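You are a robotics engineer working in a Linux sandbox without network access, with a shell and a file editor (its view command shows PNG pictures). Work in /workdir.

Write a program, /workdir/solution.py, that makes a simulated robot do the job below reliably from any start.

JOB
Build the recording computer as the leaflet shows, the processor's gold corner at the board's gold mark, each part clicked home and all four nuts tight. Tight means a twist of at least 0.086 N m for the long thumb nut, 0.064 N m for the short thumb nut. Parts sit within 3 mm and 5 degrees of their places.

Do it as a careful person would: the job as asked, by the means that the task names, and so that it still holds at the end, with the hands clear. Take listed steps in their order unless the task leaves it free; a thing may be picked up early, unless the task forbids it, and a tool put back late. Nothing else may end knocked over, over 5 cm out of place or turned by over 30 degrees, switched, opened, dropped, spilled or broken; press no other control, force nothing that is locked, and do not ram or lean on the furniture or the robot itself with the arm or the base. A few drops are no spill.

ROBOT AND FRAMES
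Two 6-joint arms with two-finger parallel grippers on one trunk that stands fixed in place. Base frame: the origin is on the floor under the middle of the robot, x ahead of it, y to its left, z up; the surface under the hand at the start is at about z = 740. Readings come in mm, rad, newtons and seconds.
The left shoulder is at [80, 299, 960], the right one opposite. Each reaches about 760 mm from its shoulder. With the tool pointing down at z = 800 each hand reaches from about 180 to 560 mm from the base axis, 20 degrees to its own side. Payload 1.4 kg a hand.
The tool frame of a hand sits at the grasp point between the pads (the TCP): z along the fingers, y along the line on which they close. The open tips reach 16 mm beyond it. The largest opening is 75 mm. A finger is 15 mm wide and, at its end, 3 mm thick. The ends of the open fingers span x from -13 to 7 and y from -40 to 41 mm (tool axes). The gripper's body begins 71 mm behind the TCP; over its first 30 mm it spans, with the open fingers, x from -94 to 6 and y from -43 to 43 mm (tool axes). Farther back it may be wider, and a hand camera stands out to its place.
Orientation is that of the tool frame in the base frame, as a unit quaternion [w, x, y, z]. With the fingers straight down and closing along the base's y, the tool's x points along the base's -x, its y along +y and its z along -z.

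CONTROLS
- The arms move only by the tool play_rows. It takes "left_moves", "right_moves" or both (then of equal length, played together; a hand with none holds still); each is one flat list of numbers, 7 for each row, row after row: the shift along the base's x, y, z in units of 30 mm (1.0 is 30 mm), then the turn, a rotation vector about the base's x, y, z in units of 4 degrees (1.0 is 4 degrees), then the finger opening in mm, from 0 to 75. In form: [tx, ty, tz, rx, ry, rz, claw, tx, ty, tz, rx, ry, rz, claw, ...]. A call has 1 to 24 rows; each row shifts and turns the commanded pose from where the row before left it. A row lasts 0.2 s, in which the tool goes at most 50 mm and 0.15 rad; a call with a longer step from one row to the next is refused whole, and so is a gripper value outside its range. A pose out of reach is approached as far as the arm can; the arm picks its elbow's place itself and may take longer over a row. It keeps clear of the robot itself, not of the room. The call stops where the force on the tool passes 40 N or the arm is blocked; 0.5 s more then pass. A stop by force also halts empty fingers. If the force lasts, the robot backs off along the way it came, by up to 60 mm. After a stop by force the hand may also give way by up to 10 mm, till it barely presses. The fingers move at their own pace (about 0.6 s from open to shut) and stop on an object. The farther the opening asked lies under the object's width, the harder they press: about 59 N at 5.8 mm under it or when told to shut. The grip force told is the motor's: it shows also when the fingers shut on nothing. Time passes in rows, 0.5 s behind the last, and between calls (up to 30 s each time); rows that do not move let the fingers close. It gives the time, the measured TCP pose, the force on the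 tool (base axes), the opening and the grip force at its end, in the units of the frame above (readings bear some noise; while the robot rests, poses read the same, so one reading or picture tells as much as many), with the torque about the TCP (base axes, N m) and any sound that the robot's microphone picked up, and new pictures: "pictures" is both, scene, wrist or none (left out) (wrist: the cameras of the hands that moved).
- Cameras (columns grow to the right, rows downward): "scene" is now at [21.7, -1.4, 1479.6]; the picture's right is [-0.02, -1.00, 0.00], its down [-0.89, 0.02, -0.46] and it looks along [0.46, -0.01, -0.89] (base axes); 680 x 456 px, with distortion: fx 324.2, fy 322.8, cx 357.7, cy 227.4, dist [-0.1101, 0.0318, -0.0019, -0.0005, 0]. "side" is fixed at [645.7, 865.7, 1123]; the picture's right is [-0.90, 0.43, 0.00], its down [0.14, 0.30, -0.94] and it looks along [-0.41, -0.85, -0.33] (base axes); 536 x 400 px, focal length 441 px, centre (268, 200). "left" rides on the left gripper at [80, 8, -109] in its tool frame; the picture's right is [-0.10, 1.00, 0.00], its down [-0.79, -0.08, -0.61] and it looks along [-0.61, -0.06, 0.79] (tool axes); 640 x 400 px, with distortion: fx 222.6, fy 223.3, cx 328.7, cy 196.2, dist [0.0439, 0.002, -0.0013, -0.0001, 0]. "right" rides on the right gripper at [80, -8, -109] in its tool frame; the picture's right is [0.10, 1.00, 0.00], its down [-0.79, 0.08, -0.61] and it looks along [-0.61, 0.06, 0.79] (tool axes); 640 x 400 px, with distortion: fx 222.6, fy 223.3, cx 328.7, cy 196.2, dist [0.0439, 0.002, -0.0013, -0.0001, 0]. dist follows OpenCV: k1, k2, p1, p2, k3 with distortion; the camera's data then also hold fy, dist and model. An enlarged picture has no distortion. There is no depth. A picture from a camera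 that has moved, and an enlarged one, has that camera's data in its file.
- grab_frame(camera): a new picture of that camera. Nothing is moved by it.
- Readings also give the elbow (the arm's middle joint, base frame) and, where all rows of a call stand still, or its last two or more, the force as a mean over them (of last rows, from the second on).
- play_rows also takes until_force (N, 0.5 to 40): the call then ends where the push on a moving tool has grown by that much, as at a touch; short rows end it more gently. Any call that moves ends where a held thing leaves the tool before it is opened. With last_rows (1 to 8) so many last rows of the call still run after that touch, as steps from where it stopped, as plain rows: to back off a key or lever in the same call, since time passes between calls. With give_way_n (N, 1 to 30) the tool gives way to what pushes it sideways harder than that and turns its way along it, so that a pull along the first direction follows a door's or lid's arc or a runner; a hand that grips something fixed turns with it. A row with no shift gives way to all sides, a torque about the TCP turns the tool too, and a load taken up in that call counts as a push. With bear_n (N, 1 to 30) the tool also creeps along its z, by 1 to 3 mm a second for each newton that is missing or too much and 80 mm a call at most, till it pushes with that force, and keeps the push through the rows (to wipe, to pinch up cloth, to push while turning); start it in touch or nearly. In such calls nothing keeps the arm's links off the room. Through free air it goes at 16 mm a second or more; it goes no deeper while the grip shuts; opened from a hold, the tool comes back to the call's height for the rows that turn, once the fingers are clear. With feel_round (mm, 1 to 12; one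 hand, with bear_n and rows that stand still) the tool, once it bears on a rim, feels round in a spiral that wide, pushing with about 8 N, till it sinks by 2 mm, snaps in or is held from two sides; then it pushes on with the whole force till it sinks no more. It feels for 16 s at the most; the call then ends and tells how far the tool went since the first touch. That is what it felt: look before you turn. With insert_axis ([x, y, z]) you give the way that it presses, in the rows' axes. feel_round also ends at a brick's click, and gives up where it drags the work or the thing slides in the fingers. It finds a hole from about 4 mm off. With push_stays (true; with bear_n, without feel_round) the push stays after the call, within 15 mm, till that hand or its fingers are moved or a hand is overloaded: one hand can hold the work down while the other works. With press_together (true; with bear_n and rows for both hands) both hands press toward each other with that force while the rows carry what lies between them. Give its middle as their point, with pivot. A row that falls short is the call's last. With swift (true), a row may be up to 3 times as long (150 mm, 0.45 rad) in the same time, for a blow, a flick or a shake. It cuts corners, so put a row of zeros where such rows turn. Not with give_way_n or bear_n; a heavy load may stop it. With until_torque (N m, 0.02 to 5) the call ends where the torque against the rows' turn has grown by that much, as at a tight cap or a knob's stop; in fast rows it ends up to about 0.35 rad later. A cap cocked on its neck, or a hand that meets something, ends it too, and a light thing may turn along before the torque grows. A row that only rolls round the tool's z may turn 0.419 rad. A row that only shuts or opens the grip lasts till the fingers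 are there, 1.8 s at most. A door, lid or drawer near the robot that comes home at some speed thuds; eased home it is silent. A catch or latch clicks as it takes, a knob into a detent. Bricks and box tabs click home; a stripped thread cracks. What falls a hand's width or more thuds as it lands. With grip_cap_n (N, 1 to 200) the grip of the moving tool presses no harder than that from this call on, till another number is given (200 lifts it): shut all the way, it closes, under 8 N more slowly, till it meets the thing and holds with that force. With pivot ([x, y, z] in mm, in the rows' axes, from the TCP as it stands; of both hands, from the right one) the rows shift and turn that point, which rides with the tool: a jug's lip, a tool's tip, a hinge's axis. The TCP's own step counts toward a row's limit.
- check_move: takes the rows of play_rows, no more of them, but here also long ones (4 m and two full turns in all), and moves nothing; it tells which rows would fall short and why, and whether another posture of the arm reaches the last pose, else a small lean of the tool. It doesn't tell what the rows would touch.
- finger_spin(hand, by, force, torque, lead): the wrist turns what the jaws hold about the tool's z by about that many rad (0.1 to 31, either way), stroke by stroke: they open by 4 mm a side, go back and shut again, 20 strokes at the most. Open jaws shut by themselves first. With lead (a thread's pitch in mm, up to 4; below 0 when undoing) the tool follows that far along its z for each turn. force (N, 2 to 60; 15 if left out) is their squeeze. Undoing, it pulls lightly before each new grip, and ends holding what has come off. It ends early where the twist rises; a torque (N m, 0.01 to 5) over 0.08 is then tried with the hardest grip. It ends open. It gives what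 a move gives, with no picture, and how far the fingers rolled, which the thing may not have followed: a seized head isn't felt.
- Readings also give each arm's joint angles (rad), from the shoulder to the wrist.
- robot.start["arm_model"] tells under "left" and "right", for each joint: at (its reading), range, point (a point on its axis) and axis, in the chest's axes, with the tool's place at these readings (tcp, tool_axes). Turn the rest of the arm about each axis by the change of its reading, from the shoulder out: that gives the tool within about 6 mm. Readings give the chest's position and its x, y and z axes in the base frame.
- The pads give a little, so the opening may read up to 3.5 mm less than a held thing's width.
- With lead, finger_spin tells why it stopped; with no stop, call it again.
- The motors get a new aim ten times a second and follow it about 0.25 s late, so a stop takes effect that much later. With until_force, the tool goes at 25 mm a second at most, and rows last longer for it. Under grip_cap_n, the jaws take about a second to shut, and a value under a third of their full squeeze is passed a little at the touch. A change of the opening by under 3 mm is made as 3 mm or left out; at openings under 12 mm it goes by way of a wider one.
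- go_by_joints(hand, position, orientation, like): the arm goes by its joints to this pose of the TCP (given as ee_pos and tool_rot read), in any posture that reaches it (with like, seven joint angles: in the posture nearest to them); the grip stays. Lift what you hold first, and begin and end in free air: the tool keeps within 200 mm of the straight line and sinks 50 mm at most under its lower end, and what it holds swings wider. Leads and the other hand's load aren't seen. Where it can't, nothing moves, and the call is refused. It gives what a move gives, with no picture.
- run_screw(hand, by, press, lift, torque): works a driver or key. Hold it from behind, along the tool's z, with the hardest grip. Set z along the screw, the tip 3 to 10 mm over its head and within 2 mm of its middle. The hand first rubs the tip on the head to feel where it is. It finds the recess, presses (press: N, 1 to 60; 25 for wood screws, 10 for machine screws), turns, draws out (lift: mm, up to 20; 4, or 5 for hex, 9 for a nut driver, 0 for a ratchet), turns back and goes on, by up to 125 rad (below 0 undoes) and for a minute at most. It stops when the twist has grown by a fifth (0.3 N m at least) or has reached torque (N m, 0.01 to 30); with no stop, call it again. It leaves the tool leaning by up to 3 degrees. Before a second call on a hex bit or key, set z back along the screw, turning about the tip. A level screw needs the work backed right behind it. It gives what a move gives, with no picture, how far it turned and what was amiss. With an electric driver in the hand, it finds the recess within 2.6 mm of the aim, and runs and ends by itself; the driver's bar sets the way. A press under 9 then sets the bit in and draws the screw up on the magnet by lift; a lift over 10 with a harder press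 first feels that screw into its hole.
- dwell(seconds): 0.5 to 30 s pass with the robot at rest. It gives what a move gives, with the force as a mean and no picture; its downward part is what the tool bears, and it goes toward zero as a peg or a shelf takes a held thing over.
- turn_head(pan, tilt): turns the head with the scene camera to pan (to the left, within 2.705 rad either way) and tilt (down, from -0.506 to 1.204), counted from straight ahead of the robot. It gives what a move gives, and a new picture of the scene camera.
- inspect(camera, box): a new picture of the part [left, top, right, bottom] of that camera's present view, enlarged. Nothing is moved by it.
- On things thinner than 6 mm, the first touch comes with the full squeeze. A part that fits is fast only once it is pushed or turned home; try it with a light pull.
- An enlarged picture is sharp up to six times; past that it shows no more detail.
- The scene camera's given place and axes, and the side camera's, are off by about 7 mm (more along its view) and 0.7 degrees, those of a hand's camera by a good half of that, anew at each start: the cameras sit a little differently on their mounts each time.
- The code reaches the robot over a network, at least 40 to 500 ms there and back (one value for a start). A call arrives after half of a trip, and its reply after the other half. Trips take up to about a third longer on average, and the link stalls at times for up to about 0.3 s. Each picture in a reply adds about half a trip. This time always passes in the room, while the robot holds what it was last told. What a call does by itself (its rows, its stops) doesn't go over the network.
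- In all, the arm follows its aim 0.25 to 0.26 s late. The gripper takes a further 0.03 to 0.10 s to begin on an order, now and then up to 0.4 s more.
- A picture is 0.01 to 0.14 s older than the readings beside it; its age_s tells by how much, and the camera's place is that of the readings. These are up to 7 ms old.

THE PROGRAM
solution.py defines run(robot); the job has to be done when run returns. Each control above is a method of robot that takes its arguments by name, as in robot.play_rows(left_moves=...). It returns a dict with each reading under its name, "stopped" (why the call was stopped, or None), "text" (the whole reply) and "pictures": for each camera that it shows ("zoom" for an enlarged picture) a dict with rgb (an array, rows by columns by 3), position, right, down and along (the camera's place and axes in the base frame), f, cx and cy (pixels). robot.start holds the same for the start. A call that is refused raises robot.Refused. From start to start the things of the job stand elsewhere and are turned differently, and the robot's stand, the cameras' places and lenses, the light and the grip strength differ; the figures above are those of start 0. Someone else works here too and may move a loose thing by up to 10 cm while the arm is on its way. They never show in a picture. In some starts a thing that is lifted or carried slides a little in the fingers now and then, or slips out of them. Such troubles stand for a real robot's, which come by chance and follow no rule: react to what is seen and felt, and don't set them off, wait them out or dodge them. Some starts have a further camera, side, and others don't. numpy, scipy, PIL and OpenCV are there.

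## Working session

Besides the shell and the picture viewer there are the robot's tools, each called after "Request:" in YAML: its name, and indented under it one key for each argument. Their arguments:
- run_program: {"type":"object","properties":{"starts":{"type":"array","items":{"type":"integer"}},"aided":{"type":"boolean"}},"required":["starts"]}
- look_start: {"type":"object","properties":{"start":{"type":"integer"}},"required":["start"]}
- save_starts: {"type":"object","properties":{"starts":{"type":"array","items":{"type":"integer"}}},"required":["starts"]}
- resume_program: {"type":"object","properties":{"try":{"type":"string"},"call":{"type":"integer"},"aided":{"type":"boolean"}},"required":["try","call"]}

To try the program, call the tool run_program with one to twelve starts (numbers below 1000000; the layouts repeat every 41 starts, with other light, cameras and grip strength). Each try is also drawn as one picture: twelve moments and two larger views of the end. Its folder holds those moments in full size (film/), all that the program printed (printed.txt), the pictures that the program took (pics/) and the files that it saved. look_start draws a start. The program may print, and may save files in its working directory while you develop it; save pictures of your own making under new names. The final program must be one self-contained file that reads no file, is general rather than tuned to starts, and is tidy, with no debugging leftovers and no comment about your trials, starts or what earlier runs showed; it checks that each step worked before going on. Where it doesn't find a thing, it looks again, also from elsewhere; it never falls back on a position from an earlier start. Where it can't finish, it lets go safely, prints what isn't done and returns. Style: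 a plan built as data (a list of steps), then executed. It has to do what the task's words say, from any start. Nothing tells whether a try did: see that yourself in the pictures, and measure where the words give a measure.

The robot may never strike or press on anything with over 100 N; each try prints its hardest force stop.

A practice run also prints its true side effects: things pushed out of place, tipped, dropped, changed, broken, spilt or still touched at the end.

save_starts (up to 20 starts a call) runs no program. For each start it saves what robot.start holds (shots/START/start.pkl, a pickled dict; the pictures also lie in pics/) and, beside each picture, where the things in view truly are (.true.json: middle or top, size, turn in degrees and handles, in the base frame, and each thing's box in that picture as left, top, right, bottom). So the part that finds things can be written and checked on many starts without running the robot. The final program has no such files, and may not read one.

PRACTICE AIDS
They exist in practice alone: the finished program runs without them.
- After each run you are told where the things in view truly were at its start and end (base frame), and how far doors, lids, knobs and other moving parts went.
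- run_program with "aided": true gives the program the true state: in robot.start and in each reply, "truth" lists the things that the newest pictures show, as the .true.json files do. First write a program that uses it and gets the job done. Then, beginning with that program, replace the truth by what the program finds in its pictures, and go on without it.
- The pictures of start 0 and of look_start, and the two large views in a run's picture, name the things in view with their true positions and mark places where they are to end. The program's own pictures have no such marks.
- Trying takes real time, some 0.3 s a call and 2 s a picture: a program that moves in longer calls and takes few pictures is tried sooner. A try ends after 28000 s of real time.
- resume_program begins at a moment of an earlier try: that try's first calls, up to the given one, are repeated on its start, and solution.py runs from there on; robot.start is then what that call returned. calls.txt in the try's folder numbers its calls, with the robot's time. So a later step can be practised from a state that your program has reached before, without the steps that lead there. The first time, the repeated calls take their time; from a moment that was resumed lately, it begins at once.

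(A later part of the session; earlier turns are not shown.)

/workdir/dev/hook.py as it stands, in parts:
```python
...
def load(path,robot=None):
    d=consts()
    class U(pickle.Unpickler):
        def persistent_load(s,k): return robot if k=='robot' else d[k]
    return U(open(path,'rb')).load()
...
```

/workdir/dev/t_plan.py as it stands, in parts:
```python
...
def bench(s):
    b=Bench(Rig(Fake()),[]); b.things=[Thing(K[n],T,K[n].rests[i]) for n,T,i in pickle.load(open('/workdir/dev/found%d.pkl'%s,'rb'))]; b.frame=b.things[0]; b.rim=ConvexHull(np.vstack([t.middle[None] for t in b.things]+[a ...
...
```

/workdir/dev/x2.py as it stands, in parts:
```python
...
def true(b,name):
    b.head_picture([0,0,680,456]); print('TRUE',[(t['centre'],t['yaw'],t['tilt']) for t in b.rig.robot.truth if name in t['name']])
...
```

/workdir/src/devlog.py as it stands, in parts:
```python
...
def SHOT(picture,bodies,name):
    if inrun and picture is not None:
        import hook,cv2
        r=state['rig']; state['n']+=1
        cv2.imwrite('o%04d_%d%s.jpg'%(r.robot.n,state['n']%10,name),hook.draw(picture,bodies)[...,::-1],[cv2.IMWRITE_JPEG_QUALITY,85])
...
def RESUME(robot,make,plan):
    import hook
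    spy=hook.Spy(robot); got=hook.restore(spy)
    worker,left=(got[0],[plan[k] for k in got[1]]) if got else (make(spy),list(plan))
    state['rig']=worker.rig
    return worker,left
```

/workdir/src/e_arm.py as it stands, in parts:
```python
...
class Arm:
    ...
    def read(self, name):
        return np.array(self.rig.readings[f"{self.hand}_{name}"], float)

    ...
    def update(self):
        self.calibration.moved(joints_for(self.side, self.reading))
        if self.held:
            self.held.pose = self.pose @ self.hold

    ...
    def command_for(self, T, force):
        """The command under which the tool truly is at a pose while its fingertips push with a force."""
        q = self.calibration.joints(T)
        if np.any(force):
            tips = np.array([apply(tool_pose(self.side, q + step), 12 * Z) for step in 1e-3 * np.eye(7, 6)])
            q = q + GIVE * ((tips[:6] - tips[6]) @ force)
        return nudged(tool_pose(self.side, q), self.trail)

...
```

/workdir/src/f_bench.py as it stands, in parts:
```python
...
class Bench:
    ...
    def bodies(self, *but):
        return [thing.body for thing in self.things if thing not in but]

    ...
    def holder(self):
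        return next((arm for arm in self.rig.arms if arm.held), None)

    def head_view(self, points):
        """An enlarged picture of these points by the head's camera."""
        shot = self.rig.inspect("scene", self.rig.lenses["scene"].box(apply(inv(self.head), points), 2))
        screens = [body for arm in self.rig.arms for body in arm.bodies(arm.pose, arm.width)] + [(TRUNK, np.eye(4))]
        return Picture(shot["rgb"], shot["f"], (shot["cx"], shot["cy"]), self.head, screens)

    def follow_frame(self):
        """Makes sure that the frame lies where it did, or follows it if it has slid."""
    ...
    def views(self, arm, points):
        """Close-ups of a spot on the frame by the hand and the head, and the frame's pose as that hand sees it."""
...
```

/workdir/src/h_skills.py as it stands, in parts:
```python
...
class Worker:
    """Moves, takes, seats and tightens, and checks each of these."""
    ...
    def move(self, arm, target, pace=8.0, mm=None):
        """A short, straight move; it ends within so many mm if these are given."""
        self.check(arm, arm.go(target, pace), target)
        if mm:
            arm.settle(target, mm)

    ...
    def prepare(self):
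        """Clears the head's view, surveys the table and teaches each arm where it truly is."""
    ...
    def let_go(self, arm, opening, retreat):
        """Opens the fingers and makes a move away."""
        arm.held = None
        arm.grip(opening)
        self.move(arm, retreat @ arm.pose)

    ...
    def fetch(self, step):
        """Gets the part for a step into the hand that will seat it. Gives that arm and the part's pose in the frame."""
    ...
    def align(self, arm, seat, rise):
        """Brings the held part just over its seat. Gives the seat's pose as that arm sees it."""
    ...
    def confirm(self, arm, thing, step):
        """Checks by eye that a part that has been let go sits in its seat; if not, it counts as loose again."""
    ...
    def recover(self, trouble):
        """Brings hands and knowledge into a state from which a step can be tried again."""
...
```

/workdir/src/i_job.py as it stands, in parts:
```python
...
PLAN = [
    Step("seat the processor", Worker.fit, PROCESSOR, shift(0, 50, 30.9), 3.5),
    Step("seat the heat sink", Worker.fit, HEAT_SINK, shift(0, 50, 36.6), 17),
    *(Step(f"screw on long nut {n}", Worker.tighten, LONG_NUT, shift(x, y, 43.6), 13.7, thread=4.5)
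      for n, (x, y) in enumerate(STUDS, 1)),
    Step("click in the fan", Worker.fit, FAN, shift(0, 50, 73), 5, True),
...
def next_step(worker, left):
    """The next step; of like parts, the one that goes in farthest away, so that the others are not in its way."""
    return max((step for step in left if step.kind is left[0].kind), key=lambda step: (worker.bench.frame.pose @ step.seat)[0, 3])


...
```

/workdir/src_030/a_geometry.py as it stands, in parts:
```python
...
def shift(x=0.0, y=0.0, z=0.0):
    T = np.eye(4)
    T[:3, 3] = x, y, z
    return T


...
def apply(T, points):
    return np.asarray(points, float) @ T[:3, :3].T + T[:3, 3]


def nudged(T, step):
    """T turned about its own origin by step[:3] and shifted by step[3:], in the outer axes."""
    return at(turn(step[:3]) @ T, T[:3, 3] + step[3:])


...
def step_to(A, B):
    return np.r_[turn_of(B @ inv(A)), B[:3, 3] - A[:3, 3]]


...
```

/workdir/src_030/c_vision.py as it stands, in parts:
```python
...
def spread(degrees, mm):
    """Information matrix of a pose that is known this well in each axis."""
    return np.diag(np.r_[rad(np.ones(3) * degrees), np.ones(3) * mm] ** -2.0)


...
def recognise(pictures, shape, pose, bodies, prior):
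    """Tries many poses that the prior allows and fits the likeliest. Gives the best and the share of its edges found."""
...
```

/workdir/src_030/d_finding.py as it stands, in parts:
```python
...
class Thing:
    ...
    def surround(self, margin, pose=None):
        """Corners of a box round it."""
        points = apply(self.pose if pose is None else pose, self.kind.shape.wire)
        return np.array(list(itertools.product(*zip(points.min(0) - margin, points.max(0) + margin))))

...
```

```bash
cd /workdir; python - <<'E'
import json
d=json.load(open('shots/14/pics/000_scene.true.json')) if __import__('os').path.exists('shots/14/pics/000_scene.true.json') else None
print(str(d)[:900])
E
ls shots/14 shots/14/pics | head -20; grep -n "def fit\|def recognise" -A32 src/c_vision.py | head -120
```

```text
{'time_s': 0.0, 'things': [{'name': 'open computer frame', 'centre': [516.0, 158.0, 791.0], 'size': [348.0, 260.0, 102.0], 'yaw': -78.0, 'tilt': 0, 'foot_top_z': [740.0, 842.0], 'box': [261, 155, 424, 252]}, {'name': 'processor', 'centre': [672.0, -164.0, 769.0], 'size': [40.0, 40.0, 6.0], 'yaw': -79.0, 'tilt': 0, 'foot_top_z': [766.0, 772.0]}, {'name': 'heat sink', 'centre': [536.0, -135.0, 760.0], 'size': [120.0, 56.0, 41.0], 'yaw': 86.0, 'tilt': 0, 'foot_top_z': [740.0, 781.0], 'box': [458, 197, 499, 231]}, {'name': 'long thumb nut', 'centre': [447.0, -130.0, 763.0], 'size': [20.0, 20.0, 46.0], 'yaw': -101.0, 'tilt': 0, 'foot_top_z': [740.0, 786.0]}, {'name': 'long thumb nut', 'centre': [402.0, -165.0, 763.0], 'size': [20.0, 20.0, 46.0], 'yaw': 142.0, 'tilt': 0, 'foot_top_z': [740.0, 786.0], 'box': [478, 261, 492, 278]}, {'name': 'cooling fan', 'centre': [418.0, -337.0, 750.0], 'size'
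shots/14:
pics
start.pkl

shots/14/pics:
000_left.json
000_left.png
000_left.true.json
000_right.json
000_right.png
000_right.true.json
000_scene.json
000_scene.png
000_scene.true.json
000_side.json
000_side.png
000_side.true.json
316:def fit(shape, pose, pictures, bodies, prior, reaches=(3, 1.5, 0.8), guess=None):
317-    """Moves a shape onto its edges. Gives the pose, the share of its edges that were found, and the information."""
318-    guess = pose if guess is None else guess
319-    share, information = 0.0, prior
320-    for reach in reaches:
321-        seen = [(p, *visible_edges(p, shape, pose, bodies)[1:]) for p in pictures]
322-        seen = [(p, apply(inv(pose), points), tangents, weights) for p, points, tangents, weights in seen if len(points) > 3]
323-        if not seen:
324-            return pose, 0.0, prior
325-        for _ in range(3):
326-            columns = []
327-            for picture, local, tangents, weights in seen:
328-                points = apply(pose, local)
329-                ways, offsets, clear = edge_offsets(picture, points, tangents, reach)
330-                J = np.einsum("ni,nij->nj", ways, rigid_slopes(points, pose[:3, 3]))
331-                columns.append((J, offsets, clear, weights, picture.grain(points) + 0.15))
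332-            J, offsets, clear, weights, grain = (np.concatenate(c) for c in zip(*columns))
333-            step = np.zeros(6)
334-            for scale in (0.8, 0.5, 0.3, 0.3):
335-                scale = np.maximum(scale * reach, 0.7 * grain)
336-                trust = weights * clear / (1 + ((offsets - J @ step) / scale) ** 2) ** 2 / (grain + 0.3 * scale) ** 2
337-                information = J.T @ (J * trust[:, None]) + prior
338-                step = np.linalg.solve(information, J.T @ (trust * offsets) + prior @ step_to(pose, guess))
339-            pose = nudged(pose, step)
340-            share = (weights * clear * np.exp(-((offsets - J @ step) / (1.3 * grain)) ** 2)).sum() / weights.sum()
341-    return pose, share, information
342-
343-
344-# ---------------------------------------------------------------- searching for shapes
345-
346-HUES = {"red": (-8, 26, 0.35), "orange": (-53, 15, 0.5), "gold": (-82, 16, 0.5), "green": (186, 28, 0.17),
347-        "blue": (130, 26, 0.38), "purple": (67, 25, 0.35)}
348-
--
413:def recognise(pictures, shape, pose, bodies, prior):
414-    """Tries many poses that the prior allows and fits the likeliest. Gives the best and the share of its edges found."""
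415-    steps = np.random.default_rng(0).normal(size=(4000, 6)) @ np.linalg.cholesky(np.linalg.inv(prior)).T
416-    turns = Rotation.from_rotvec(steps[:, :3]).as_matrix().transpose(0, 2, 1)
417-    scores, tracks = np.zeros(len(steps)), []
418-    for picture in pictures:
419-        _, points, tangents, weights = visible_edges(picture, shape, pose, bodies)
420-        if len(points) < 8:
421-            continue
422-        along = unit(np.einsum("nij,nj->ni", picture.slopes(points), tangents))
423-        stamp = np.c_[along[:, 0] ** 2 - along[:, 1] ** 2, 2 * along[:, 0] * along[:, 1]] * weights[:, None]
424-        skip = 1 + len(points) // 160
425-        grain = picture.grain(points).mean()
426-        field = edge_field(picture, round(max(0.5 / grain, 1.0), 1))
427-        pixels = np.concatenate([picture.project((points[::skip] - pose[:3, 3]) @ turns[k] + pose[:3, 3] + steps[k, None, 3:])
428-                                 .astype(np.float32) for k in np.split(np.arange(len(steps)), 8)])
429-        scores += skip * (sample(field, pixels) * stamp[::skip]).sum((1, 2))
430-        tracks.append(pixels[:, ::4] * np.float32(grain))
431-    if not tracks:
432-        return pose, 0.0
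433-    tries, tracks = [], np.concatenate(tracks, 1)
434-    for _ in range(4):
435-        best = scores.argmax()
436-        tries.append(fit(shape, nudged(pose, steps[best]), pictures, bodies, prior, (1.6, 0.8), pose)[:2])
437-        scores[abs(tracks - tracks[best]).max((1, 2)) < 1.5] = -np.inf
438-    return max(tries, key=lambda entry: entry[1] - 0.004 * step_to(pose, entry[0]) @ prior @ step_to(pose, entry[0]))
439-
440-
441-def colour_share(picture, wood, shape, pose, bodies):
442-    """How well the picture shows the shape's colours where they should be."""
443-    shares = []
444-    for colour, spots in shape.spots.items():
445-        points = apply(pose, spots)
```

```bash
cd /workdir; cat src/g_planning.py
```

```text
from f_bench import *

HOVER = 30.0        # mm between a grasp and the pose from which it is approached
ROOMY = 30.0        # mm that a travelling hand keeps from all things
SURROUNDINGS = [(TABLE_TOP, np.eye(4)), (TRUNK, np.eye(4))]
MEETING_PLACES = np.array([axes(*R.T, place) for place in ((360, 0, 960), (430, 0, 940))
                           for R in Rotation.random(1500, random_state=0).as_matrix()])


# ---------------------------------------------------------------- planning who takes a part how

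def opening_for(grasp, gap=4.0):
    return min(75.0, grasp.width + 2 * gap)


def free_spots(bench, thing):
    """Places with room for a thing, well within what surely is table."""
    grid = np.array(list(itertools.product(np.arange(220, 600, 20), np.arange(-460, 461, 20), [TABLE + 8])))
    free = np.min([(apply(inv(T), grid) @ planes[:, :3].T + planes[:, 3]).max(1)
                   for shape, T in bench.bodies(thing) for planes, _, _ in shape.solids], 0)
    good = bench.on_table(grid, 10) & (free > thing.kind.shape.ball()[1] + 18)
    chosen = set()
    for aim in ((330, -330), (330, 330), (260, 0), (300, -150), (300, 150), (420, -250), (420, 250), (430, -400)):
        fault = norm(grid[good, :2] - aim, axis=1) - 2 * np.minimum(free[good], 90)
        chosen |= {tuple(grid[good][fault.argmin(), :2])} if good.any() else set()
    return sorted(chosen)


def viewpoint(bench, point, *but):
    """An arm and a pose from which its camera sees a point, or the things there, from close by; None if there is none."""
    options = [(arm, downward(yaw, tilt, point) @ shift(50, 0, -back), tilt + back / 400) for arm in bench.rig.arms
               for yaw in rad(np.arange(0, 360, 30)) for tilt in (0, 0.35, 0.7) for back in (125, 175)]
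    options = [(fault - 3 * min(arm.calibration.room(T), 0.3), arm, T) for arm, T, fault in options if arm.calibration.room(T) > 0.08]
    obstacles, screens = bench.bodies() + SURROUNDINGS, SURROUNDINGS[1:] + (bench.bodies(*but) if but else [])
    return next(((arm, T) for _, arm, T in sorted(options, key=lambda option: option[0])
                 if clearance(arm.bodies(T, 75), obstacles, 25) > 20
                 and not hidden(screens, (T @ arm.mount)[:3, 3], np.array([point if but else point - 25 * X]))[0]), None)


@dataclass(eq=False)
class Stance:
    """An arm with a grasp on a part that is in some place."""
    arm: Arm
    grasp: Grasp
    place: np.ndarray           # the part's pose
    likeness: np.ndarray        # the turn of the part in which the grasp is meant
    cost: float = 0.0
    in_air: bool = False

    @property
    def tool(self):
        return self.place @ self.likeness @ self.grasp.pose

    def away(self, mm):
        """The move by which the tool backs off on the way by which it comes and goes."""
        return shift(*mm * (-self.tool[:3, 2] if self.in_air else Z))


class Planner:
    """Finds stances that bring a part to its seat: take, put, and in between set down and take again, or hand over."""

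    def __init__(self, bench, thing, seat, rise, spoiled=(), least=1.0):
        self.bench = bench
        self.thing = thing
        self.kind = thing.kind
        self.rise = rise
        self.spoiled = spoiled
        self.least = least          # the gap (mm) that the fingers have to keep
        self.obstacles = SURROUNDINGS + [other.body for other in bench.things if other is not thing and not (
            other.kind is PIN_BOARD and clearance([thing.body], [other.body], 0) < -4)]
        self.holds = list(itertools.product(bench.rig.arms, self.kind.grasps))
        self.places = {"start": thing.pose[None], "seat": seat[None], "air": MEETING_PLACES, "table": self.spots()}
        self.costs = functools.cache(self.costs)
        self.checked = functools.cache(self.checked)
        self.tipped = functools.cache(self.tipped)
        self.link = functools.cache(self.link)

    def spots(self):
        """Poses in which the part may be set down."""
        rests = [rest for rest in self.kind.rests if rest.height == 0 and self.kind not in (MEMORY, DRIVE)
                 and (self.kind.folds == 0 or rest.down[2] < -0.99 or self.kind in (GRAPHICS, SOUND) and not rest.rare)]
        poses = [shift(*spot) @ self.kind.resting(rest, yaw) for spot in free_spots(self.bench, self.thing) for rest in rests
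                 for yaw in rad(np.arange(0, 360 / ((self.kind.folds or 360) if abs(rest.down[2]) > 0.99 else 1), 30))]
        return np.array(poses).reshape(-1, 4, 4)

    def costs(self, hold, where):
        """What a hold costs in each place and likeness, going by reach and tilt alone."""
        arm, grasp = hold
        tools = self.places[where][:, None] @ (self.kind.likenesses[:1 if where == "air" else None] @ grasp.pose)
        room = arm.calibration.room(tools)
        if where == "air":
            room = np.minimum(room, arm.calibration.room(tools @ shift(z=-1.5 * HOVER)))
            cost = 3 * np.maximum(0.5 - room, 0) + np.maximum(tools[..., 2, 2], 0)
        else:
            room = np.minimum(room, arm.calibration.room(shift(z=HOVER + self.rise * (where == "seat")) @ tools) + 0.02)
            tilt = np.arccos(np.clip(-tools[..., 2, 2], -1, 1))
            cost = 5 * np.maximum(0.2 - room, 0) + (0.7 if where != "seat" else 2.0 if self.kind.folds else 5.0) * tilt ** 2
            cost += 3 * abs(tools[..., 2, 1]) * (self.kind.folds == 0)
            low = (tools[..., 2, :3] @ np.vstack(PALM.corners).T).min(-1) + tools[..., 2, 3]
            room = np.where((tilt > 1.6) | (low < TABLE + 6), 0, room)
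        return np.where(room > 0.04, cost, np.inf)

    def tightness(self, stance, rise=0.0, grace=0.0):
        """What the tight spots of a stance cost; infinite if the hand would keep less than the least gap."""
        gap, least = np.inf, self.least - grace
        for mm in (0, 0.5 * HOVER, HOVER + rise):
            bodies = stance.arm.bodies(stance.away(mm) @ stance.tool, opening_for(stance.grasp, 3))
            gap = min(gap, clearance(bodies[:2], self.obstacles, 5) + (0.8 if mm == 0 else 0))
            gap = min(gap, (clearance(bodies[2:], self.obstacles, 10) - 1.5) / 1.7) if gap >= least else gap
            if gap < least or stance.in_air and clearance(bodies + [(self.kind.shape, stance.place)], self.obstacles, 30) < 30:
                return np.inf
        return 1.5 / max(gap, 1) - 0.3 + 2 * max(1 - gap, 0)

    def blindness(self, stance):
        """What it costs that other things hide the part from the hand's camera."""
        wire = self.kind.shape.wire
        points = apply(stance.place, wire[np.linspace(0, len(wire) - 1, 60).astype(int)])
        points = points[points[:, 2] >= np.median(points[:, 2]) - 1]
        eye = (stance.away(0.7 * HOVER) @ stance.tool @ stance.arm.mount)[:3, 3]
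        return 12 * max(hidden(self.obstacles[1:], eye, points).mean() - 0.3, 0) ** 2 / 0.49

    def checked(self, hold, where, place, likeness):
        """The stance with all its costs, or None if it would touch something."""
        stance = Stance(*hold, self.places[where][place], self.kind.likenesses[likeness], in_air=where == "air")
        stance.cost = self.costs(hold, where)[place, likeness] + self.tightness(stance, self.rise * (where == "seat"))
        stance.cost += self.blindness(stance) if where in ("start", "table") and stance.cost < np.inf else 0
        stance.cost += sum(3.0 for arm, T in self.spoiled if arm is stance.arm and max(apart(T, stance.tool)) < 12)
        return stance if stance.cost < np.inf else None

    def ends(self, where, holds):
        """The best stance of each hold at the start or the seat, cheapest first."""
        best = []
        for hold in holds:
            costs, stances = self.costs(hold, where)[0], []
            for likeness in np.argsort(costs)[:np.isfinite(costs).sum()]:
                if all(stance.cost > costs[likeness] + 0.1 for stance in stances):
                    stances += filter(None, [self.checked(hold, where, 0, likeness)])
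            best += sorted(stances, key=lambda stance: stance.cost)[:1]
        return sorted(best, key=lambda stance: stance.cost + stance.grasp.cost)

    def set_down(self, giver, taker):
        """Stances in which one hold sets the part down and another takes it."""
        costs = [self.costs(hold, "table") for hold in (giver, taker)]
        total = costs[0].min(1, initial=np.inf) + costs[1].min(1, initial=np.inf)
        for place in np.argsort(total)[:min(8, np.isfinite(total).sum())]:
            pair = [next(filter(None, (self.checked(hold, "table", place, likeness)
                                       for likeness in np.argsort(cost[place])[:4] if cost[place, likeness] < np.inf)), None)
                    for hold, cost in zip((giver, taker), costs)]
            if all(pair):
                return 2.0 + pair[0].cost + pair[1].cost, pair

    def tipped(self, hold):
        """A short nut may be let go tipped a little, and falls into its rest; so a hold may pass for these."""
        arm, grasp = hold
        turns = [about((0, 0, 12), turn(Y * rad(angle))) for angle in (-15, 15) if self.kind is SHORT_NUT]
        return [(arm, Grasp(grasp.pose @ T, grasp.width, grasp.cost)) for T in turns]

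    def hand_over(self, giver, taker):
        """Stances in which one hand passes the part to the other."""
        options = []
        for likeness in self.kind.likenesses[::1 if self.kind.folds else 3]:
            hold = taker[0], Grasp(likeness @ taker[1].pose, taker[1].width, 0)
            hands = [hand_bodies(grasp.pose, opening_for(grasp, 6)) for _, grasp in (giver, hold)]
            gap = clearance([hands[0][2]], hands[1], 32) / 4
            gap = min(gap, clearance([hands[1][2]], hands[0][:2], 32) / 4) if gap > 3 else gap
            gap = min(gap, clearance(hands[0][:2], hands[1][:2], 8)) if gap > 3 else gap
            if gap > 3:
                total = (self.costs(giver, "air") + self.costs(hold, "air"))[:, 0]
                for place in np.argsort(total)[:min(3, np.isfinite(total).sum())]:
                    pair = [self.checked(one, "air", place, 0) for one in (giver, hold)]
                    if all(pair) and clearance(*(s.arm.bodies(s.tool, 20)[2:] for s in pair), 20) > 12:
                        pair[1] = Stance(*taker, pair[1].place, likeness, pair[1].cost, True)
                        options.append((2.5 + 8 / gap + pair[0].cost + pair[1].cost, pair))
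                        break
        return min(options, key=lambda option: option[0], default=None)

    def link(self, giver, taker):
        """The cheapest way, and its cost, for the part to pass from one hold to another."""
        options = [self.set_down(giver, taker)]
        options += [] if options[0] else [self.set_down(hold, taker) for hold in self.tipped(giver)]
        options += [self.hand_over(giver, taker)] if giver[0] is not taker[0] and self.kind is not SHORT_NUT else []
        return min(filter(None, options), key=lambda option: option[0], default=None)

    def route(self, holder=None):
        """The cost and the stances, in pairs for taking the part and for putting it; no stances if there is no way."""
        if holder:
            hold = holder, Grasp(inv(holder.hold), holder.grasped[2] + 1, 0)
            firsts, lasts = [Stance(*hold, self.thing.pose, np.eye(4))], self.ends("seat", self.holds + [hold])
        else:
            firsts, lasts = self.ends("start", self.holds), self.ends("seat", self.holds)
        pairs = [(a.cost + a.grasp.cost + b.cost + 2 * b.grasp.cost, a, b) for a in firsts for b in lasts]
        pairs.sort(key=lambda entry: entry[0])
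        cost, best = min(((cost, [a, b]) for cost, a, b in pairs if (a.arm, a.grasp) == (b.arm, b.grasp)),
                         key=lambda entry: entry[0], default=(np.inf, None))
        for count, (ends, a, b) in enumerate(pairs):
            if ends + 2.5 > cost or count > (300 if best else 1500):
                break
            link = self.link((a.arm, a.grasp), (b.arm, b.grasp))
            if link and ends + link[0] < cost:
                cost, best = ends + link[0], [a, *link[1], b]
        order = np.random.default_rng(0).random(len(self.holds)) + [grasp.cost for _, grasp in self.holds]
        for (ends, a, b), k in itertools.product(pairs[:1] + pairs[1:60:12], np.argsort(order)):
            if ends + 7 > cost:
                break
            one = self.link((a.arm, a.grasp), self.holds[k])
            two = one and ends + one[0] + 3 < cost and self.link(self.holds[k], (b.arm, b.grasp))
            if two and ends + one[0] + two[0] < cost:
                cost, best = ends + one[0] + two[0], [a, *one[1], *two[1], b]
        return cost, best

    def stroke(self):
        """The stance from which a seated nut is best turned clockwise, and through what angle; None if there is none."""
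        def longest(good):
            runs = [next(n for n in range(15) if n == 14 or not good((first - n) % 24)) for first in range(24)]
            return max(runs), int(np.argmax(runs))

        def roomy(hold):
            return hold[0].calibration.room(self.places["seat"] @ self.kind.likenesses @ hold[1].pose) > 0.1

        def worth(hold, run):
            return run - 3 * self.costs(hold, "seat")[0].min() - 10 * hold[1].cost - 5 * any(
                arm is hold[0] for arm, _ in self.spoiled)

        free = {hold: roomy(hold) & np.isfinite(self.costs(hold, "seat")[0]) for hold in self.holds}
        bounds = {hold: longest(lambda k: free[hold][k])[0] for hold in self.holds}
        best = -np.inf, None
        for hold in sorted((hold for hold in bounds if bounds[hold] > 2), key=lambda hold: -worth(hold, bounds[hold])):
            if worth(hold, bounds[hold]) > best[0]:
                run, first = longest(lambda k: free[hold][k] and self.checked(hold, "seat", 0, k))
                if run > 2 and worth(hold, run) > best[0]:
                    best = worth(hold, run), (self.checked(hold, "seat", 0, first), rad(15) * (run - 1))
        return best[1]


# ---------------------------------------------------------------- planning the way of an arm

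def find_way(arm, target, obstacles):
    """Joint angles along a way to the target that keeps more clear of all things the farther it is from its ends."""
    calibration, rng = arm.calibration, np.random.default_rng(0)
    first, last = calibration.q, calibration.joints(target)

    @functools.cache
    def place_and_gap(*q):
        T = calibration.true_pose(q=np.array(q))
        movers = arm.bodies(T) + ([(arm.held.kind.shape, T @ arm.hold)] if arm.held else [])
        gap = min(clearance(movers, obstacles + SURROUNDINGS[1:], ROOMY), 0.4 * clearance(movers, SURROUNDINGS[:1], ROOMY / 0.4))
        return T[:3, 3], min(gap, 3 * fold(arm.side, np.array(q), T))

    def clear(q, roomy, rate):
        place, gap = place_and_gap(*q)
        ends = [place_and_gap(*end) for end in (first, last)]
        return gap >= min(roomy, *(min(0.7 * room, room) - 0.5 + rate * norm((place - end) * (1, 1, 0.15)) for end, room in ends))

    def stretch(a, b):
        count = max(1, math.ceil((abs(b - a) @ (450, 450, 350, 250, 200, 120)) / 45))
        return [a + (b - a) * k / count for k in range(1, count + 1)]

    def slowed(way):
        """The way with more steps where it is narrow."""
        counts = [1 + int(min(place_and_gap(*a)[1], place_and_gap(*b)[1]) < 16) for a, b in zip(way, way[1:])]
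        return [a + (b - a) * (k + 1) / count for a, b, count in zip(way, way[1:], counts) for k in range(count)]

    backed = [T for end in (arm.pose, target) for mm in (40, 90, 150) for T in (shift(z=mm) @ end, end @ shift(z=-mm))]
    backed = [calibration.joints(T) for T in backed if calibration.room(T) > 0.02]
    for width, *need in ((0, ROOMY, 0.2), (0.2, ROOMY, 0.2), (0, 20, 0.1), (0.35, 20, 0.1), (0.2, 12, 0.05), (0.5, 12, 0.05), (0.3, 8, 0)):
        candidates = backed + [first + (last - first) * rng.random() + width * (rng.normal(size=6) - (0, 1, 0, 0, 0, 0))
                               for _ in range(30 if width else 0)]
        nodes = [first, last] + [q for q in candidates if room_of(q) > 0.02 and tool_pose(arm.side, q)[0, 3] > 150 and clear(q, *need)]
        lengths = norm((np.array(nodes)[:, None] - nodes) * (3, 3, 2, 1, 1, 0.5), axis=2) + 0.2
        for _ in range(100):
            total, after = dijkstra(lengths, indices=1, return_predecessors=True)
            if np.isinf(total[0]):
                break
            chain = [0]
            while chain[-1] != 1:
                chain.append(after[chain[-1]])
            legs = list(zip(chain, chain[1:]))
            blocked = next(((a, b) for a, b in legs if not all(clear(q, *need) for q in stretch(nodes[a], nodes[b])[:-1])), None)
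            if not blocked:
                return slowed([first] + [q for a, b in legs for q in stretch(nodes[a], nodes[b])])
            lengths[blocked] = lengths[blocked[::-1]] = np.inf
    raise Trouble(f"there is no clear way for the {arm.hand} arm")
```

```bash
cd /workdir; cat > exp/stick3.py <<'E'
import sys,os,copy; sys.path.insert(0,'/workdir/src')
from i_job import *
def trial(w,arm,G,seat):
    H=inv(arm.hold); thing=arm.held
    def P(dx=0,dy=0,h=0): return G@shift(dx,dy,h)@H
    def ends(T):
        c=apply(T,[(0,66.7,0),(0,-66.7,0)]); return 'x %+.1f %+.1f y %+.1f h %.1f %.1f'%(c[0,0],c[1,0],c[:,1].mean(),c[0,2],c[1,2])
    def see():
        cal=copy.deepcopy(arm.calibration)
        try:
            pictures,frame=w.bench.views(arm,thing.surround(8))
            pose,share=recognise(pictures,thing.kind.shape,arm.pose@arm.hold,w.bench.bodies(thing),spread(1,1.5))
            for p in pictures: SHOT(p,[],'raw')
            txt='seen %.2f %s roll %.1f'%(share,ends(inv(frame@seat)@pose),np.degrees(step_to(np.eye(4),inv(frame@seat)@pose)[1]))
        except Trouble as t: txt=str(t)
        arm.calibration=cal; arm.update()
        w.bench.head_view(w.bench.frame.surround(0)); tr=w.rig.robot.truth
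        f=[t for t in tr if 'frame' in t['name']]; m=[t for t in tr if 'memory' in t['name']]
        if f and m:
            m=min(m,key=lambda t:norm(np.array(t['centre'])-thing.middle)); txt+=' TRUE %s y%s t%s'%(m['centre'],m['yaw'],m['tilt'])
        LOG('      ',txt,'@',w.rig.robot.n)
    def log(tag):
        R=G[:3,:3].T; F=R@arm.read('force'); T=R@arm.read('wrist_torque')
        LOG('  st %-6s %s F %+.0f %+.0f %+.0f T %+.2f'%(tag,ends(inv(G)@arm.pose@arm.hold),*F,T[0]),w.rig.sounds)
    ax,ay=G[:3,0],G[:3,1]
    def play(tag,rows):
        r=arm.play([arm.command_for(T,fx*ax+fy*ay-fz*Z) for T,fx,fy,fz in rows]); return log(tag+('STOP' if r['stopped'] else ''))
    def ramp(A,B,n): return [nudged(A,step_to(A,B)*(k+1)/n) for k in range(n)]
    log('over'); see()
    play('down',[(T,0,0,0) for T in ramp(P(h=9),P(h=4),3)]); see()
    for fz in (3,6,9,13,17,21,25,29):
        a=min(0.5*fz,4)
        play('f%d'%fz,[(P(h=max(4-fz/6,2)),a*i,a*j,fz) for i,j in ((1,0),(1,0),(-1,0),(-1,0),(0,1),(0,1),(0,-1),(0,-1),(0,0))])
        if 'snap' in w.rig.sounds or fz in (6,13,29): see()
        if 'snap' in w.rig.sounds: break
    arm.play([arm.command_for(P(h=0.5 if 'snap' in w.rig.sounds else 3),-fz*k*Z) for k in (1,0.7,0.4,0.15,0)])
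def run(robot):
    w,_=RESUME(robot,lambda spy: Worker(spy,[s.kind for s in PLAN]),PLAN); n=int(os.getcwd().split('start')[-1])
    w.prepare()
    left=[s for s in PLAN if s.kind is MEMORY]; count=0
    for i in range(4):
        step=next_step(w,left); left.remove(step)
        try:
            LOG('=====',step.name); arm,seat=w.fetch(step); thing=arm.held
            for k in range(3):
                G=w.align(arm,seat,step.rise); w.rig.sounds=''
                trial(w,arm,G,seat); LOG('RESULT',k,'tilt %.0f'%np.degrees(np.arccos(-arm.pose[2,2])),w.rig.sounds); count+=1
                if 'snap' in w.rig.sounds: break
                w.move(arm,shift(z=step.rise+12)@G@inv(arm.hold),4); arm.grasped=arm.hold,1.0,arm.grasped[2]
            else:
                return
            w.let_go(arm,15,shift(z=HOVER)); thing.seat,thing.pose=seat,w.bench.frame.pose@seat
            w.bench.follow_frame(); w.confirm(arm,thing,step)
            if count>3: return
        except Trouble as t:
            LOG('TROUBLE',t); w.recover(t)
            if w.bench.holder(): return
E
cp exp/stick3.py solution.py
```

```text
(no output)
```

Request:
run_program:
  starts: [14,15,16,18]
  aided: true

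```text
start 14: the program ran to its end; ended at 269 s after 252 calls; force stops 1, the hardest at 47 N; side effects: none; picture: runs/034_start14/film.png
truly, at the start (base frame, mm): open computer frame middle [516.0, 158.0, 791.0], turned -78.0 degrees; processor middle [672.0, -164.0, 769.0], turned -79.0 degrees; heat sink middle [536.0, -135.0, 760.0], turned 86.0 degrees; long thumb nut middle [447.0, -130.0, 763.0], turned -101.0 degrees; long thumb nut middle [402.0, -165.0, 763.0], turned 142.0 degrees; cooling fan middle [418.0, -337.0, 750.0], turned 68.0 degrees; memory stick middle [564.0, 492.0, 766.0], turned -89.0 degrees; memory stick middle [565.0, 458.0, 766.0], turned -89.0 degrees; memory stick middle [565.0, 426.0, 766.0], turned -89.0 degrees; memory stick middle [566.0, 394.0, 766.0], turned -89.0 degrees; chip cooler middle [508.0, -281.0, 750.0], turned 64.0 degrees; graphics card middle [607.0, 601.0, 752.0], turned -178.0 degrees; sound card middle [316.0, 529.0, 760.0], turned 25.0 degrees; short thumb nut middle [319.0, -139.0, 749.0], turned -98.0 degrees; short thumb nut middle [346.0, -231.0, 758.0], turned 127.0 degrees; drive middle [682.0, -215.0, 795.0], turned -79.0 degrees
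truly, at the end (base frame, mm): open computer frame middle [516.0, 158.0, 791.0], turned -78.0 degrees; processor middle [672.0, -164.0, 769.0], turned -79.0 degrees; heat sink middle [536.0, -135.0, 760.0], turned 86.0 degrees; long thumb nut middle [447.0, -130.0, 763.0], turned -101.0 degrees; long thumb nut middle [402.0, -165.0, 763.0], turned 142.0 degrees; cooling fan middle [418.0, -337.0, 750.0], turned 68.0 degrees; memory stick middle [565.0, 493.0, 766.0], turned -89.0 degrees; memory stick middle [532.0, 286.0, 786.0], turned -79.0 degrees; memory stick middle [537.0, 264.0, 786.0], turned -79.0 degrees; memory stick middle [570.0, 104.0, 786.0], turned -78.0 degrees; chip cooler middle [508.0, -281.0, 750.0], turned 64.0 degrees; graphics card middle [607.0, 601.0, 752.0], turned -178.0 degrees; sound card middle [316.0, 529.0, 760.0], turned 25.0 degrees; short thumb nut middle [319.0, -139.0, 749.0], turned -98.0 degrees; short thumb nut middle [346.0, -231.0, 758.0], turned 127.0 degrees; drive middle [682.0, -215.0, 795.0], turned -79.0 degrees

start 15: the program ran to its end; ended at 308 s after 294 calls; force stops 0; side effects: none; picture: runs/034_start15/film.png
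truly, at the start (base frame, mm): open computer frame middle [455.0, 14.0, 791.0], turned -80.0 degrees; processor middle [481.0, -280.0, 769.0], turned -88.0 degrees; heat sink middle [368.0, -278.0, 760.0], turned -101.0 degrees; long thumb nut middle [232.0, -141.0, 763.0], turned 68.0 degrees; long thumb nut middle [299.0, -279.0, 763.0], turned 41.0 degrees; cooling fan middle [409.0, -472.0, 750.0], turned -51.0 degrees; memory stick middle [515.0, 373.0, 766.0], turned -102.0 degrees; memory stick middle [508.0, 340.0, 766.0], turned -102.0 degrees; memory stick middle [501.0, 309.0, 766.0], turned -102.0 degrees; memory stick middle [495.0, 277.0, 766.0], turned -102.0 degrees; chip cooler middle [605.0, -411.0, 750.0], turned -74.0 degrees; graphics card middle [250.0, 174.0, 758.0], turned 173.0 degrees; sound card middle [271.0, 359.0, 779.0], turned -81.0 degrees; short thumb nut middle [268.0, -349.0, 758.0], turned -74.0 degrees; short thumb nut middle [335.0, -476.0, 748.0], turned 101.0 degrees; drive middle [483.0, -332.0, 795.0], turned -88.0 degrees
truly, at the end (base frame, mm): open computer frame middle [455.0, 14.0, 791.0], turned -80.0 degrees; processor middle [481.0, -280.0, 769.0], turned -88.0 degrees; heat sink middle [368.0, -278.0, 760.0], turned -101.0 degrees; long thumb nut middle [232.0, -141.0, 763.0], turned 68.0 degrees; long thumb nut middle [299.0, -279.0, 763.0], turned 41.0 degrees; cooling fan middle [409.0, -472.0, 750.0], turned -51.0 degrees; memory stick middle [510.0, -64.0, 786.0], turned -81.0 degrees; memory stick middle [508.0, 340.0, 766.0], turned -102.0 degrees; memory stick middle [501.0, 309.0, 766.0], turned -102.0 degrees; memory stick middle [507.0, -42.0, 786.0], turned -80.0 degrees; chip cooler middle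 [605.0, -411.0, 750.0], turned -74.0 degrees; graphics card middle [250.0, 174.0, 758.0], turned 173.0 degrees; sound card middle [271.0, 359.0, 779.0], turned -81.0 degrees; short thumb nut middle [268.0, -349.0, 758.0], turned -74.0 degrees; short thumb nut middle [335.0, -476.0, 748.0], turned 101.0 degrees; drive middle [483.0, -332.0, 795.0], turned -88.0 degrees

start 16: the program ran to its end; ended at 329 s after 300 calls; force stops 0; side effects: none; picture: runs/034_start16/film.png
truly, at the start (base frame, mm): open computer frame middle [359.0, 123.0, 791.0], turned -93.0 degrees; processor middle [494.0, -262.0, 769.0], turned -104.0 degrees; heat sink middle [359.0, -140.0, 760.0], turned -177.0 degrees; long thumb nut middle [254.0, -113.0, 763.0], turned 85.0 degrees; long thumb nut middle [340.0, -213.0, 763.0], turned 43.0 degrees; cooling fan middle [249.0, -408.0, 750.0], turned 129.0 degrees; memory stick middle [547.0, 456.0, 766.0], turned -105.0 degrees; memory stick middle [538.0, 423.0, 766.0], turned -105.0 degrees; memory stick middle [529.0, 392.0, 766.0], turned -105.0 degrees; memory stick middle [521.0, 361.0, 766.0], turned -105.0 degrees; chip cooler middle [555.0, 127.0, 750.0], turned 164.0 degrees; graphics card middle [343.0, 478.0, 780.0], turned -84.0 degrees; sound card middle [283.0, 491.0, 779.0], turned -84.0 degrees; short thumb nut middle [386.0, -261.0, 748.0], turned -146.0 degrees; short thumb nut middle [333.0, -272.0, 748.0], turned -156.0 degrees; drive middle [481.0, -312.0, 795.0], turned -104.0 degrees
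truly, at the end (base frame, mm): open computer frame middle [359.0, 123.0, 791.0], turned -93.0 degrees; processor middle [494.0, -262.0, 769.0], turned -104.0 degrees; heat sink middle [359.0, -140.0, 760.0], turned -177.0 degrees; long thumb nut middle [254.0, -113.0, 763.0], turned 85.0 degrees; long thumb nut middle [340.0, -213.0, 763.0], turned 43.0 degrees; cooling fan middle [249.0, -408.0, 750.0], turned 129.0 degrees; memory stick middle [546.0, 454.0, 766.0], turned -105.0 degrees; memory stick middle [399.0, 57.0, 787.0], turned -93.0 degrees; memory stick middle [406.0, 221.0, 786.0], turned -93.0 degrees; memory stick middle [407.0, 243.0, 786.0], turned -93.0 degrees; chip cooler middle [555.0, 127.0, 750.0], turned 164.0 degrees; graphics card middle [343.0, 478.0, 780.0], turned -84.0 degrees; sound card middle [283.0, 491.0, 779.0], turned -84.0 degrees; short thumb nut middle [386.0, -261.0, 748.0], turned -146.0 degrees; short thumb nut middle [333.0, -272.0, 748.0], turned -156.0 degrees; drive middle [481.0, -312.0, 795.0], turned -104.0 degrees

start 18: the program ran to its end; ended at 252 s after 193 calls; force stops 0; side effects: rig memory0 is still touched; picture: runs/034_start18/film.png
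truly, at the start (base frame, mm): open computer frame middle [508.0, 31.0, 791.0], turned 167.0 degrees; processor middle [573.0, -275.0, 769.0], turned -93.0 degrees; heat sink middle [472.0, -235.0, 760.0], turned -96.0 degrees; long thumb nut middle [334.0, -205.0, 773.0], turned -88.0 degrees; long thumb nut middle [335.0, -255.0, 773.0], turned -88.0 degrees; cooling fan middle [425.0, -444.0, 750.0], turned -128.0 degrees; memory stick middle [622.0, 351.0, 766.0], turned -117.0 degrees; memory stick middle [606.0, 321.0, 766.0], turned -117.0 degrees; memory stick middle [592.0, 292.0, 766.0], turned -117.0 degrees; memory stick middle [577.0, 264.0, 766.0], turned -117.0 degrees; chip cooler middle [588.0, -202.0, 750.0], turned -172.0 degrees; graphics card middle [412.0, 339.0, 780.0], turned -95.0 degrees; sound card middle [355.0, 363.0, 779.0], turned -95.0 degrees; short thumb nut middle [398.0, -250.0, 748.0], turned -162.0 degrees; short thumb nut middle [393.0, -355.0, 748.0], turned -82.0 degrees; drive middle [570.0, -327.0, 795.0], turned -93.0 degrees
truly, at the end (base frame, mm): open computer frame middle [508.0, 31.0, 791.0], turned 167.0 degrees; processor middle [573.0, -275.0, 769.0], turned -93.0 degrees; heat sink middle [472.0, -235.0, 760.0], turned -96.0 degrees; long thumb nut middle [334.0, -205.0, 773.0], turned -88.0 degrees; long thumb nut middle [335.0, -255.0, 773.0], turned -88.0 degrees; cooling fan middle [425.0, -444.0, 750.0], turned -128.0 degrees; memory stick middle [617.0, -39.0, 792.0], turned 166.0 degrees; memory stick middle [606.0, 321.0, 766.0], turned -117.0 degrees; memory stick middle [592.0, 292.0, 766.0], turned -117.0 degrees; memory stick middle [577.0, 264.0, 766.0], turned -117.0 degrees; chip cooler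 middle [588.0, -202.0, 750.0], turned -172.0 degrees; graphics card middle [412.0, 339.0, 780.0], turned -95.0 degrees; sound card middle [355.0, 363.0, 779.0], turned -95.0 degrees; short thumb nut middle [398.0, -250.0, 748.0], turned -162.0 degrees; short thumb nut middle [393.0, -355.0, 748.0], turned -82.0 degrees; drive middle [570.0, -327.0, 795.0], turned -93.0 degrees
```

```bash
cd /workdir; for s in 14 18; do echo "== $s"; grep -E "  st (over|down|f6|f13|f29)|snap|RESULT|seen|TROUBLE|grip|=====" runs/034_start$s/log.txt | sed -E 's/\.0,/,/g; s/\.0\]/]/; s/\.0 t/ t/' | cut -c1-110 | head -75; done
```

```text
== 14
===== click in memory stick 4 @55/67 cpu21
TROUBLE the left arm did not get there: stopped in row 5 (left hand): the force on the tool passed its limit a
===== click in memory stick 2 @71/91 cpu25
 grip left 6.1 6.6 F [ 0.5 -0.3  0.8] [0.1 0.2 -0.0|0.3 -0.0 -0] @84/108 cpu28
  st over   x -0.4 -0.1 y -0.7 h 9.6 10.1 F +0 +1 +11 T -0.08
       seen 0.85 x -0.1 +0.2 y -1.5 h 9.3 14.1 roll -0.4 TRUE [571, 104, 790] y-78 t4 @ 117
  st down   x +0.3 +1.0 y -1.5 h 7.5 8.4 F +5 +8 +17 T -0.14
       seen 0.86 x -0.1 +0.3 y -1.8 h 8.7 13.7 roll -0.6 TRUE [571, 104, 790] y-78 t4 @ 122
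  st f6     x +1.1 +1.4 y -0.5 h 2.4 3.3 F +3 +8 +20 T -0.44 heard: snap
       seen 0.81 x +0.1 +0.2 y +1.0 h 1.1 6.9 roll -0.8 TRUE [570, 104, 785] y-78 t1 @ 128
RESULT 0 tilt 40 heard: snap @129/148 cpu32
TROUBLE the left arm did not get there: None @132/152 cpu32
===== click in memory stick 1 @132/152 cpu32
 grip left 6.1 6.6 F [-3.9 -0.4  0.7] [0.1 -0.2 -0.2|1.0 -0.7 0.5] @145/170 cpu36
  st over   x +0.3 -0.3 y +0.0 h 8.9 8.3 F -1 -4 -0 T -0.01
       seen 0.83 x +0.3 +0.0 y +0.6 h 8.7 8.0 roll 0.3 TRUE [536, 264, 794] y-79 t0 @ 164
  st down   x +0.4 -0.2 y +0.2 h 6.4 6.0 F -0 +0 +3 T +0.04
       seen 0.80 x +0.4 -0.0 y +0.3 h 7.0 6.8 roll 0.1 TRUE [537, 264, 792] y-79 t0 @ 169
  st f6     x +0.4 -0.0 y +0.2 h 4.4 4.2 F -1 -3 +7 T +0.06
       seen 0.81 x +0.0 +0.3 y -0.1 h 5.2 5.2 roll 0.4 TRUE [537, 264, 791] y-79 t0 @ 175
  st f13    x +0.7 +0.4 y +0.6 h 1.3 2.3 F -2 -4 +12 T +0.00
       seen 0.78 x -0.0 +0.1 y +0.4 h 4.3 6.4 roll 0.1 TRUE [537, 264, 789] y-79 t1 @ 181
  st f17    x +0.5 +0.2 y +1.7 h -2.7 -1.8 F -1 -4 +14 T +0.26 heard: snap
       seen 0.79 x +0.1 +0.5 y +0.1 h 0.2 0.4 roll 0.4 TRUE [537, 264, 786] y-79 t0 @ 186
RESULT 0 tilt 16 heard: snap @187/208 cpu42
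===== click in memory stick 3 @193/210 cpu43
 grip left 6.1 6.6 F [3.3 0.6 2.4] [0.2 -0.1 -0.1|0.1 0.3 0.3] @203/225 cpu46
  st over   x +0.7 +0.1 y -0.0 h 8.6 8.6 F -1 -1 -0 T +0.00
       seen 0.80 x +0.5 -0.0 y +0.2 h 8.9 8.6 roll 0.5 TRUE [532, 286, 794] y-79 t0 @ 223
  st down   x +0.5 -0.1 y +0.4 h 6.4 6.6 F -0 -2 +2 T +0.05
       seen 0.77 x +0.3 +0.1 y -0.1 h 6.6 6.7 roll 0.4 TRUE [532, 286, 792] y-79 t0 @ 228
  st f6     x +0.4 -0.3 y +0.7 h 4.4 4.9 F -0 -5 +6 T +0.28
       seen 0.77 x +0.4 +0.0 y -0.5 h 3.9 3.1 roll 0.2 TRUE [532, 286, 791] y-79 t0 @ 234
  st f13    x +0.6 -0.1 y +1.1 h 0.7 1.4 F -1 -3 +14 T -0.03
       seen 0.78 x +0.2 +0.1 y +0.0 h 3.4 3.7 roll 0.4 TRUE [532, 286, 789] y-79 t0 @ 240
  st f17    x +0.3 -0.4 y +2.3 h -2.0 -2.3 F +1 +4 +10 T -0.52 heard: snap
       seen 0.79 x +0.2 +0.4 y +0.1 h 0.3 0.2 roll 0.5 TRUE [532, 286, 786] y-79 t0 @ 245
RESULT 0 tilt 15 heard: snap @246/264 cpu52
== 18
===== click in memory stick 3 @52/64 cpu21
 grip left 5.7 6.6 F [-1.  -1.6  1. ] [0.0 -0.4 -0.2|1.0 -0.5 1.1] @66/113 cpu118
 grip right 6.1 6.6 F [-1.9  0.1  0.1] [-0.0 -0.1 0.2|0.5 0.4 -0] @82/140 cpu119
  st over   x +0.4 -0.3 y -0.2 h 9.5 9.5 F -5 -2 -1 T +0.02
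       seen 0.77 x +0.5 -0.4 y -0.7 h 10.4 10.5 roll 0.2 TRUE [617, -38, 795] y166 t0 @ 110
  st down   x -0.1 -0.7 y +0.4 h 6.3 5.9 F +3 +0 +2 T -0.03
       seen 0.76 x +0.3 -0.8 y +0.1 h 7.3 6.7 roll 0.3 TRUE [617, -37, 792] y166 t0 @ 115
  st f6     x -1.7 -1.9 y +0.9 h 2.9 2.3 F +5 -1 +9 T -0.02
       seen 0.76 x +0.1 -0.1 y +0.5 h 6.5 5.1 roll -0.2 TRUE [617, -37, 791] y166 t1 @ 121
  st f13    x -5.8 -4.7 y +0.1 h -1.3 -2.3 F -0 -1 +11 T +0.27
       seen 0.48 x -5.8 -7.1 y -1.1 h 0.0 -0.7 roll 0.9 TRUE [617, -38, 789] y167 t2 @ 127
  st f29    x -7.8 -7.5 y -4.0 h -9.8 -8.6 F +4 +2 +24 T +0.15
       seen 0.57 x -8.7 -6.9 y -6.0 h -7.1 -9.0 roll 1.1 TRUE [617, -38, 788] y166 t3 @ 135
RESULT 0 tilt 46 @136/200 cpu124
  st over   x +0.1 +0.2 y +0.1 h 7.9 8.8 F -8 -4 -0 T -0.05
       seen 0.78 x -0.1 -0.1 y +0.1 h 8.3 9.3 roll 0.1 TRUE [617, -37, 794] y166 t1 @ 156
  st down   x -0.3 +0.2 y +1.6 h 6.8 6.7 F +7 +1 +4 T +0.01
       seen 0.77 x -0.1 -0.1 y +1.0 h 7.1 6.9 roll 0.2 TRUE [617, -36, 792] y166 t0 @ 161
  st f6     x -1.7 -1.4 y +1.7 h 3.7 3.3 F +5 -2 +10 T +0.17
       seen 0.79 x -0.0 -0.0 y +1.3 h 8.0 5.0 roll -0.2 TRUE [617, -37, 791] y166 t1 @ 167
  st f13    x -4.7 -4.3 y +0.1 h -1.2 -0.6 F -4 -4 +12 T +0.48
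       seen 0.78 x -0.3 -0.2 y +1.1 h 7.0 1.9 roll 0.6 TRUE [617, -37, 789] y166 t2 @ 173
  st f29    x -7.9 -7.6 y -5.1 h -12.6 -9.4 F -2 -2 +24 T +0.38
       seen 0.59 x -7.9 -7.3 y -6.0 h -9.0 -10.9 roll 2.0 TRUE [617, -37, 789] y166 t3 @ 181
RESULT 1 tilt 43 @182/244 cpu130
TROUBLE the memory stick has turned in the hand @193/251 cpu131
```

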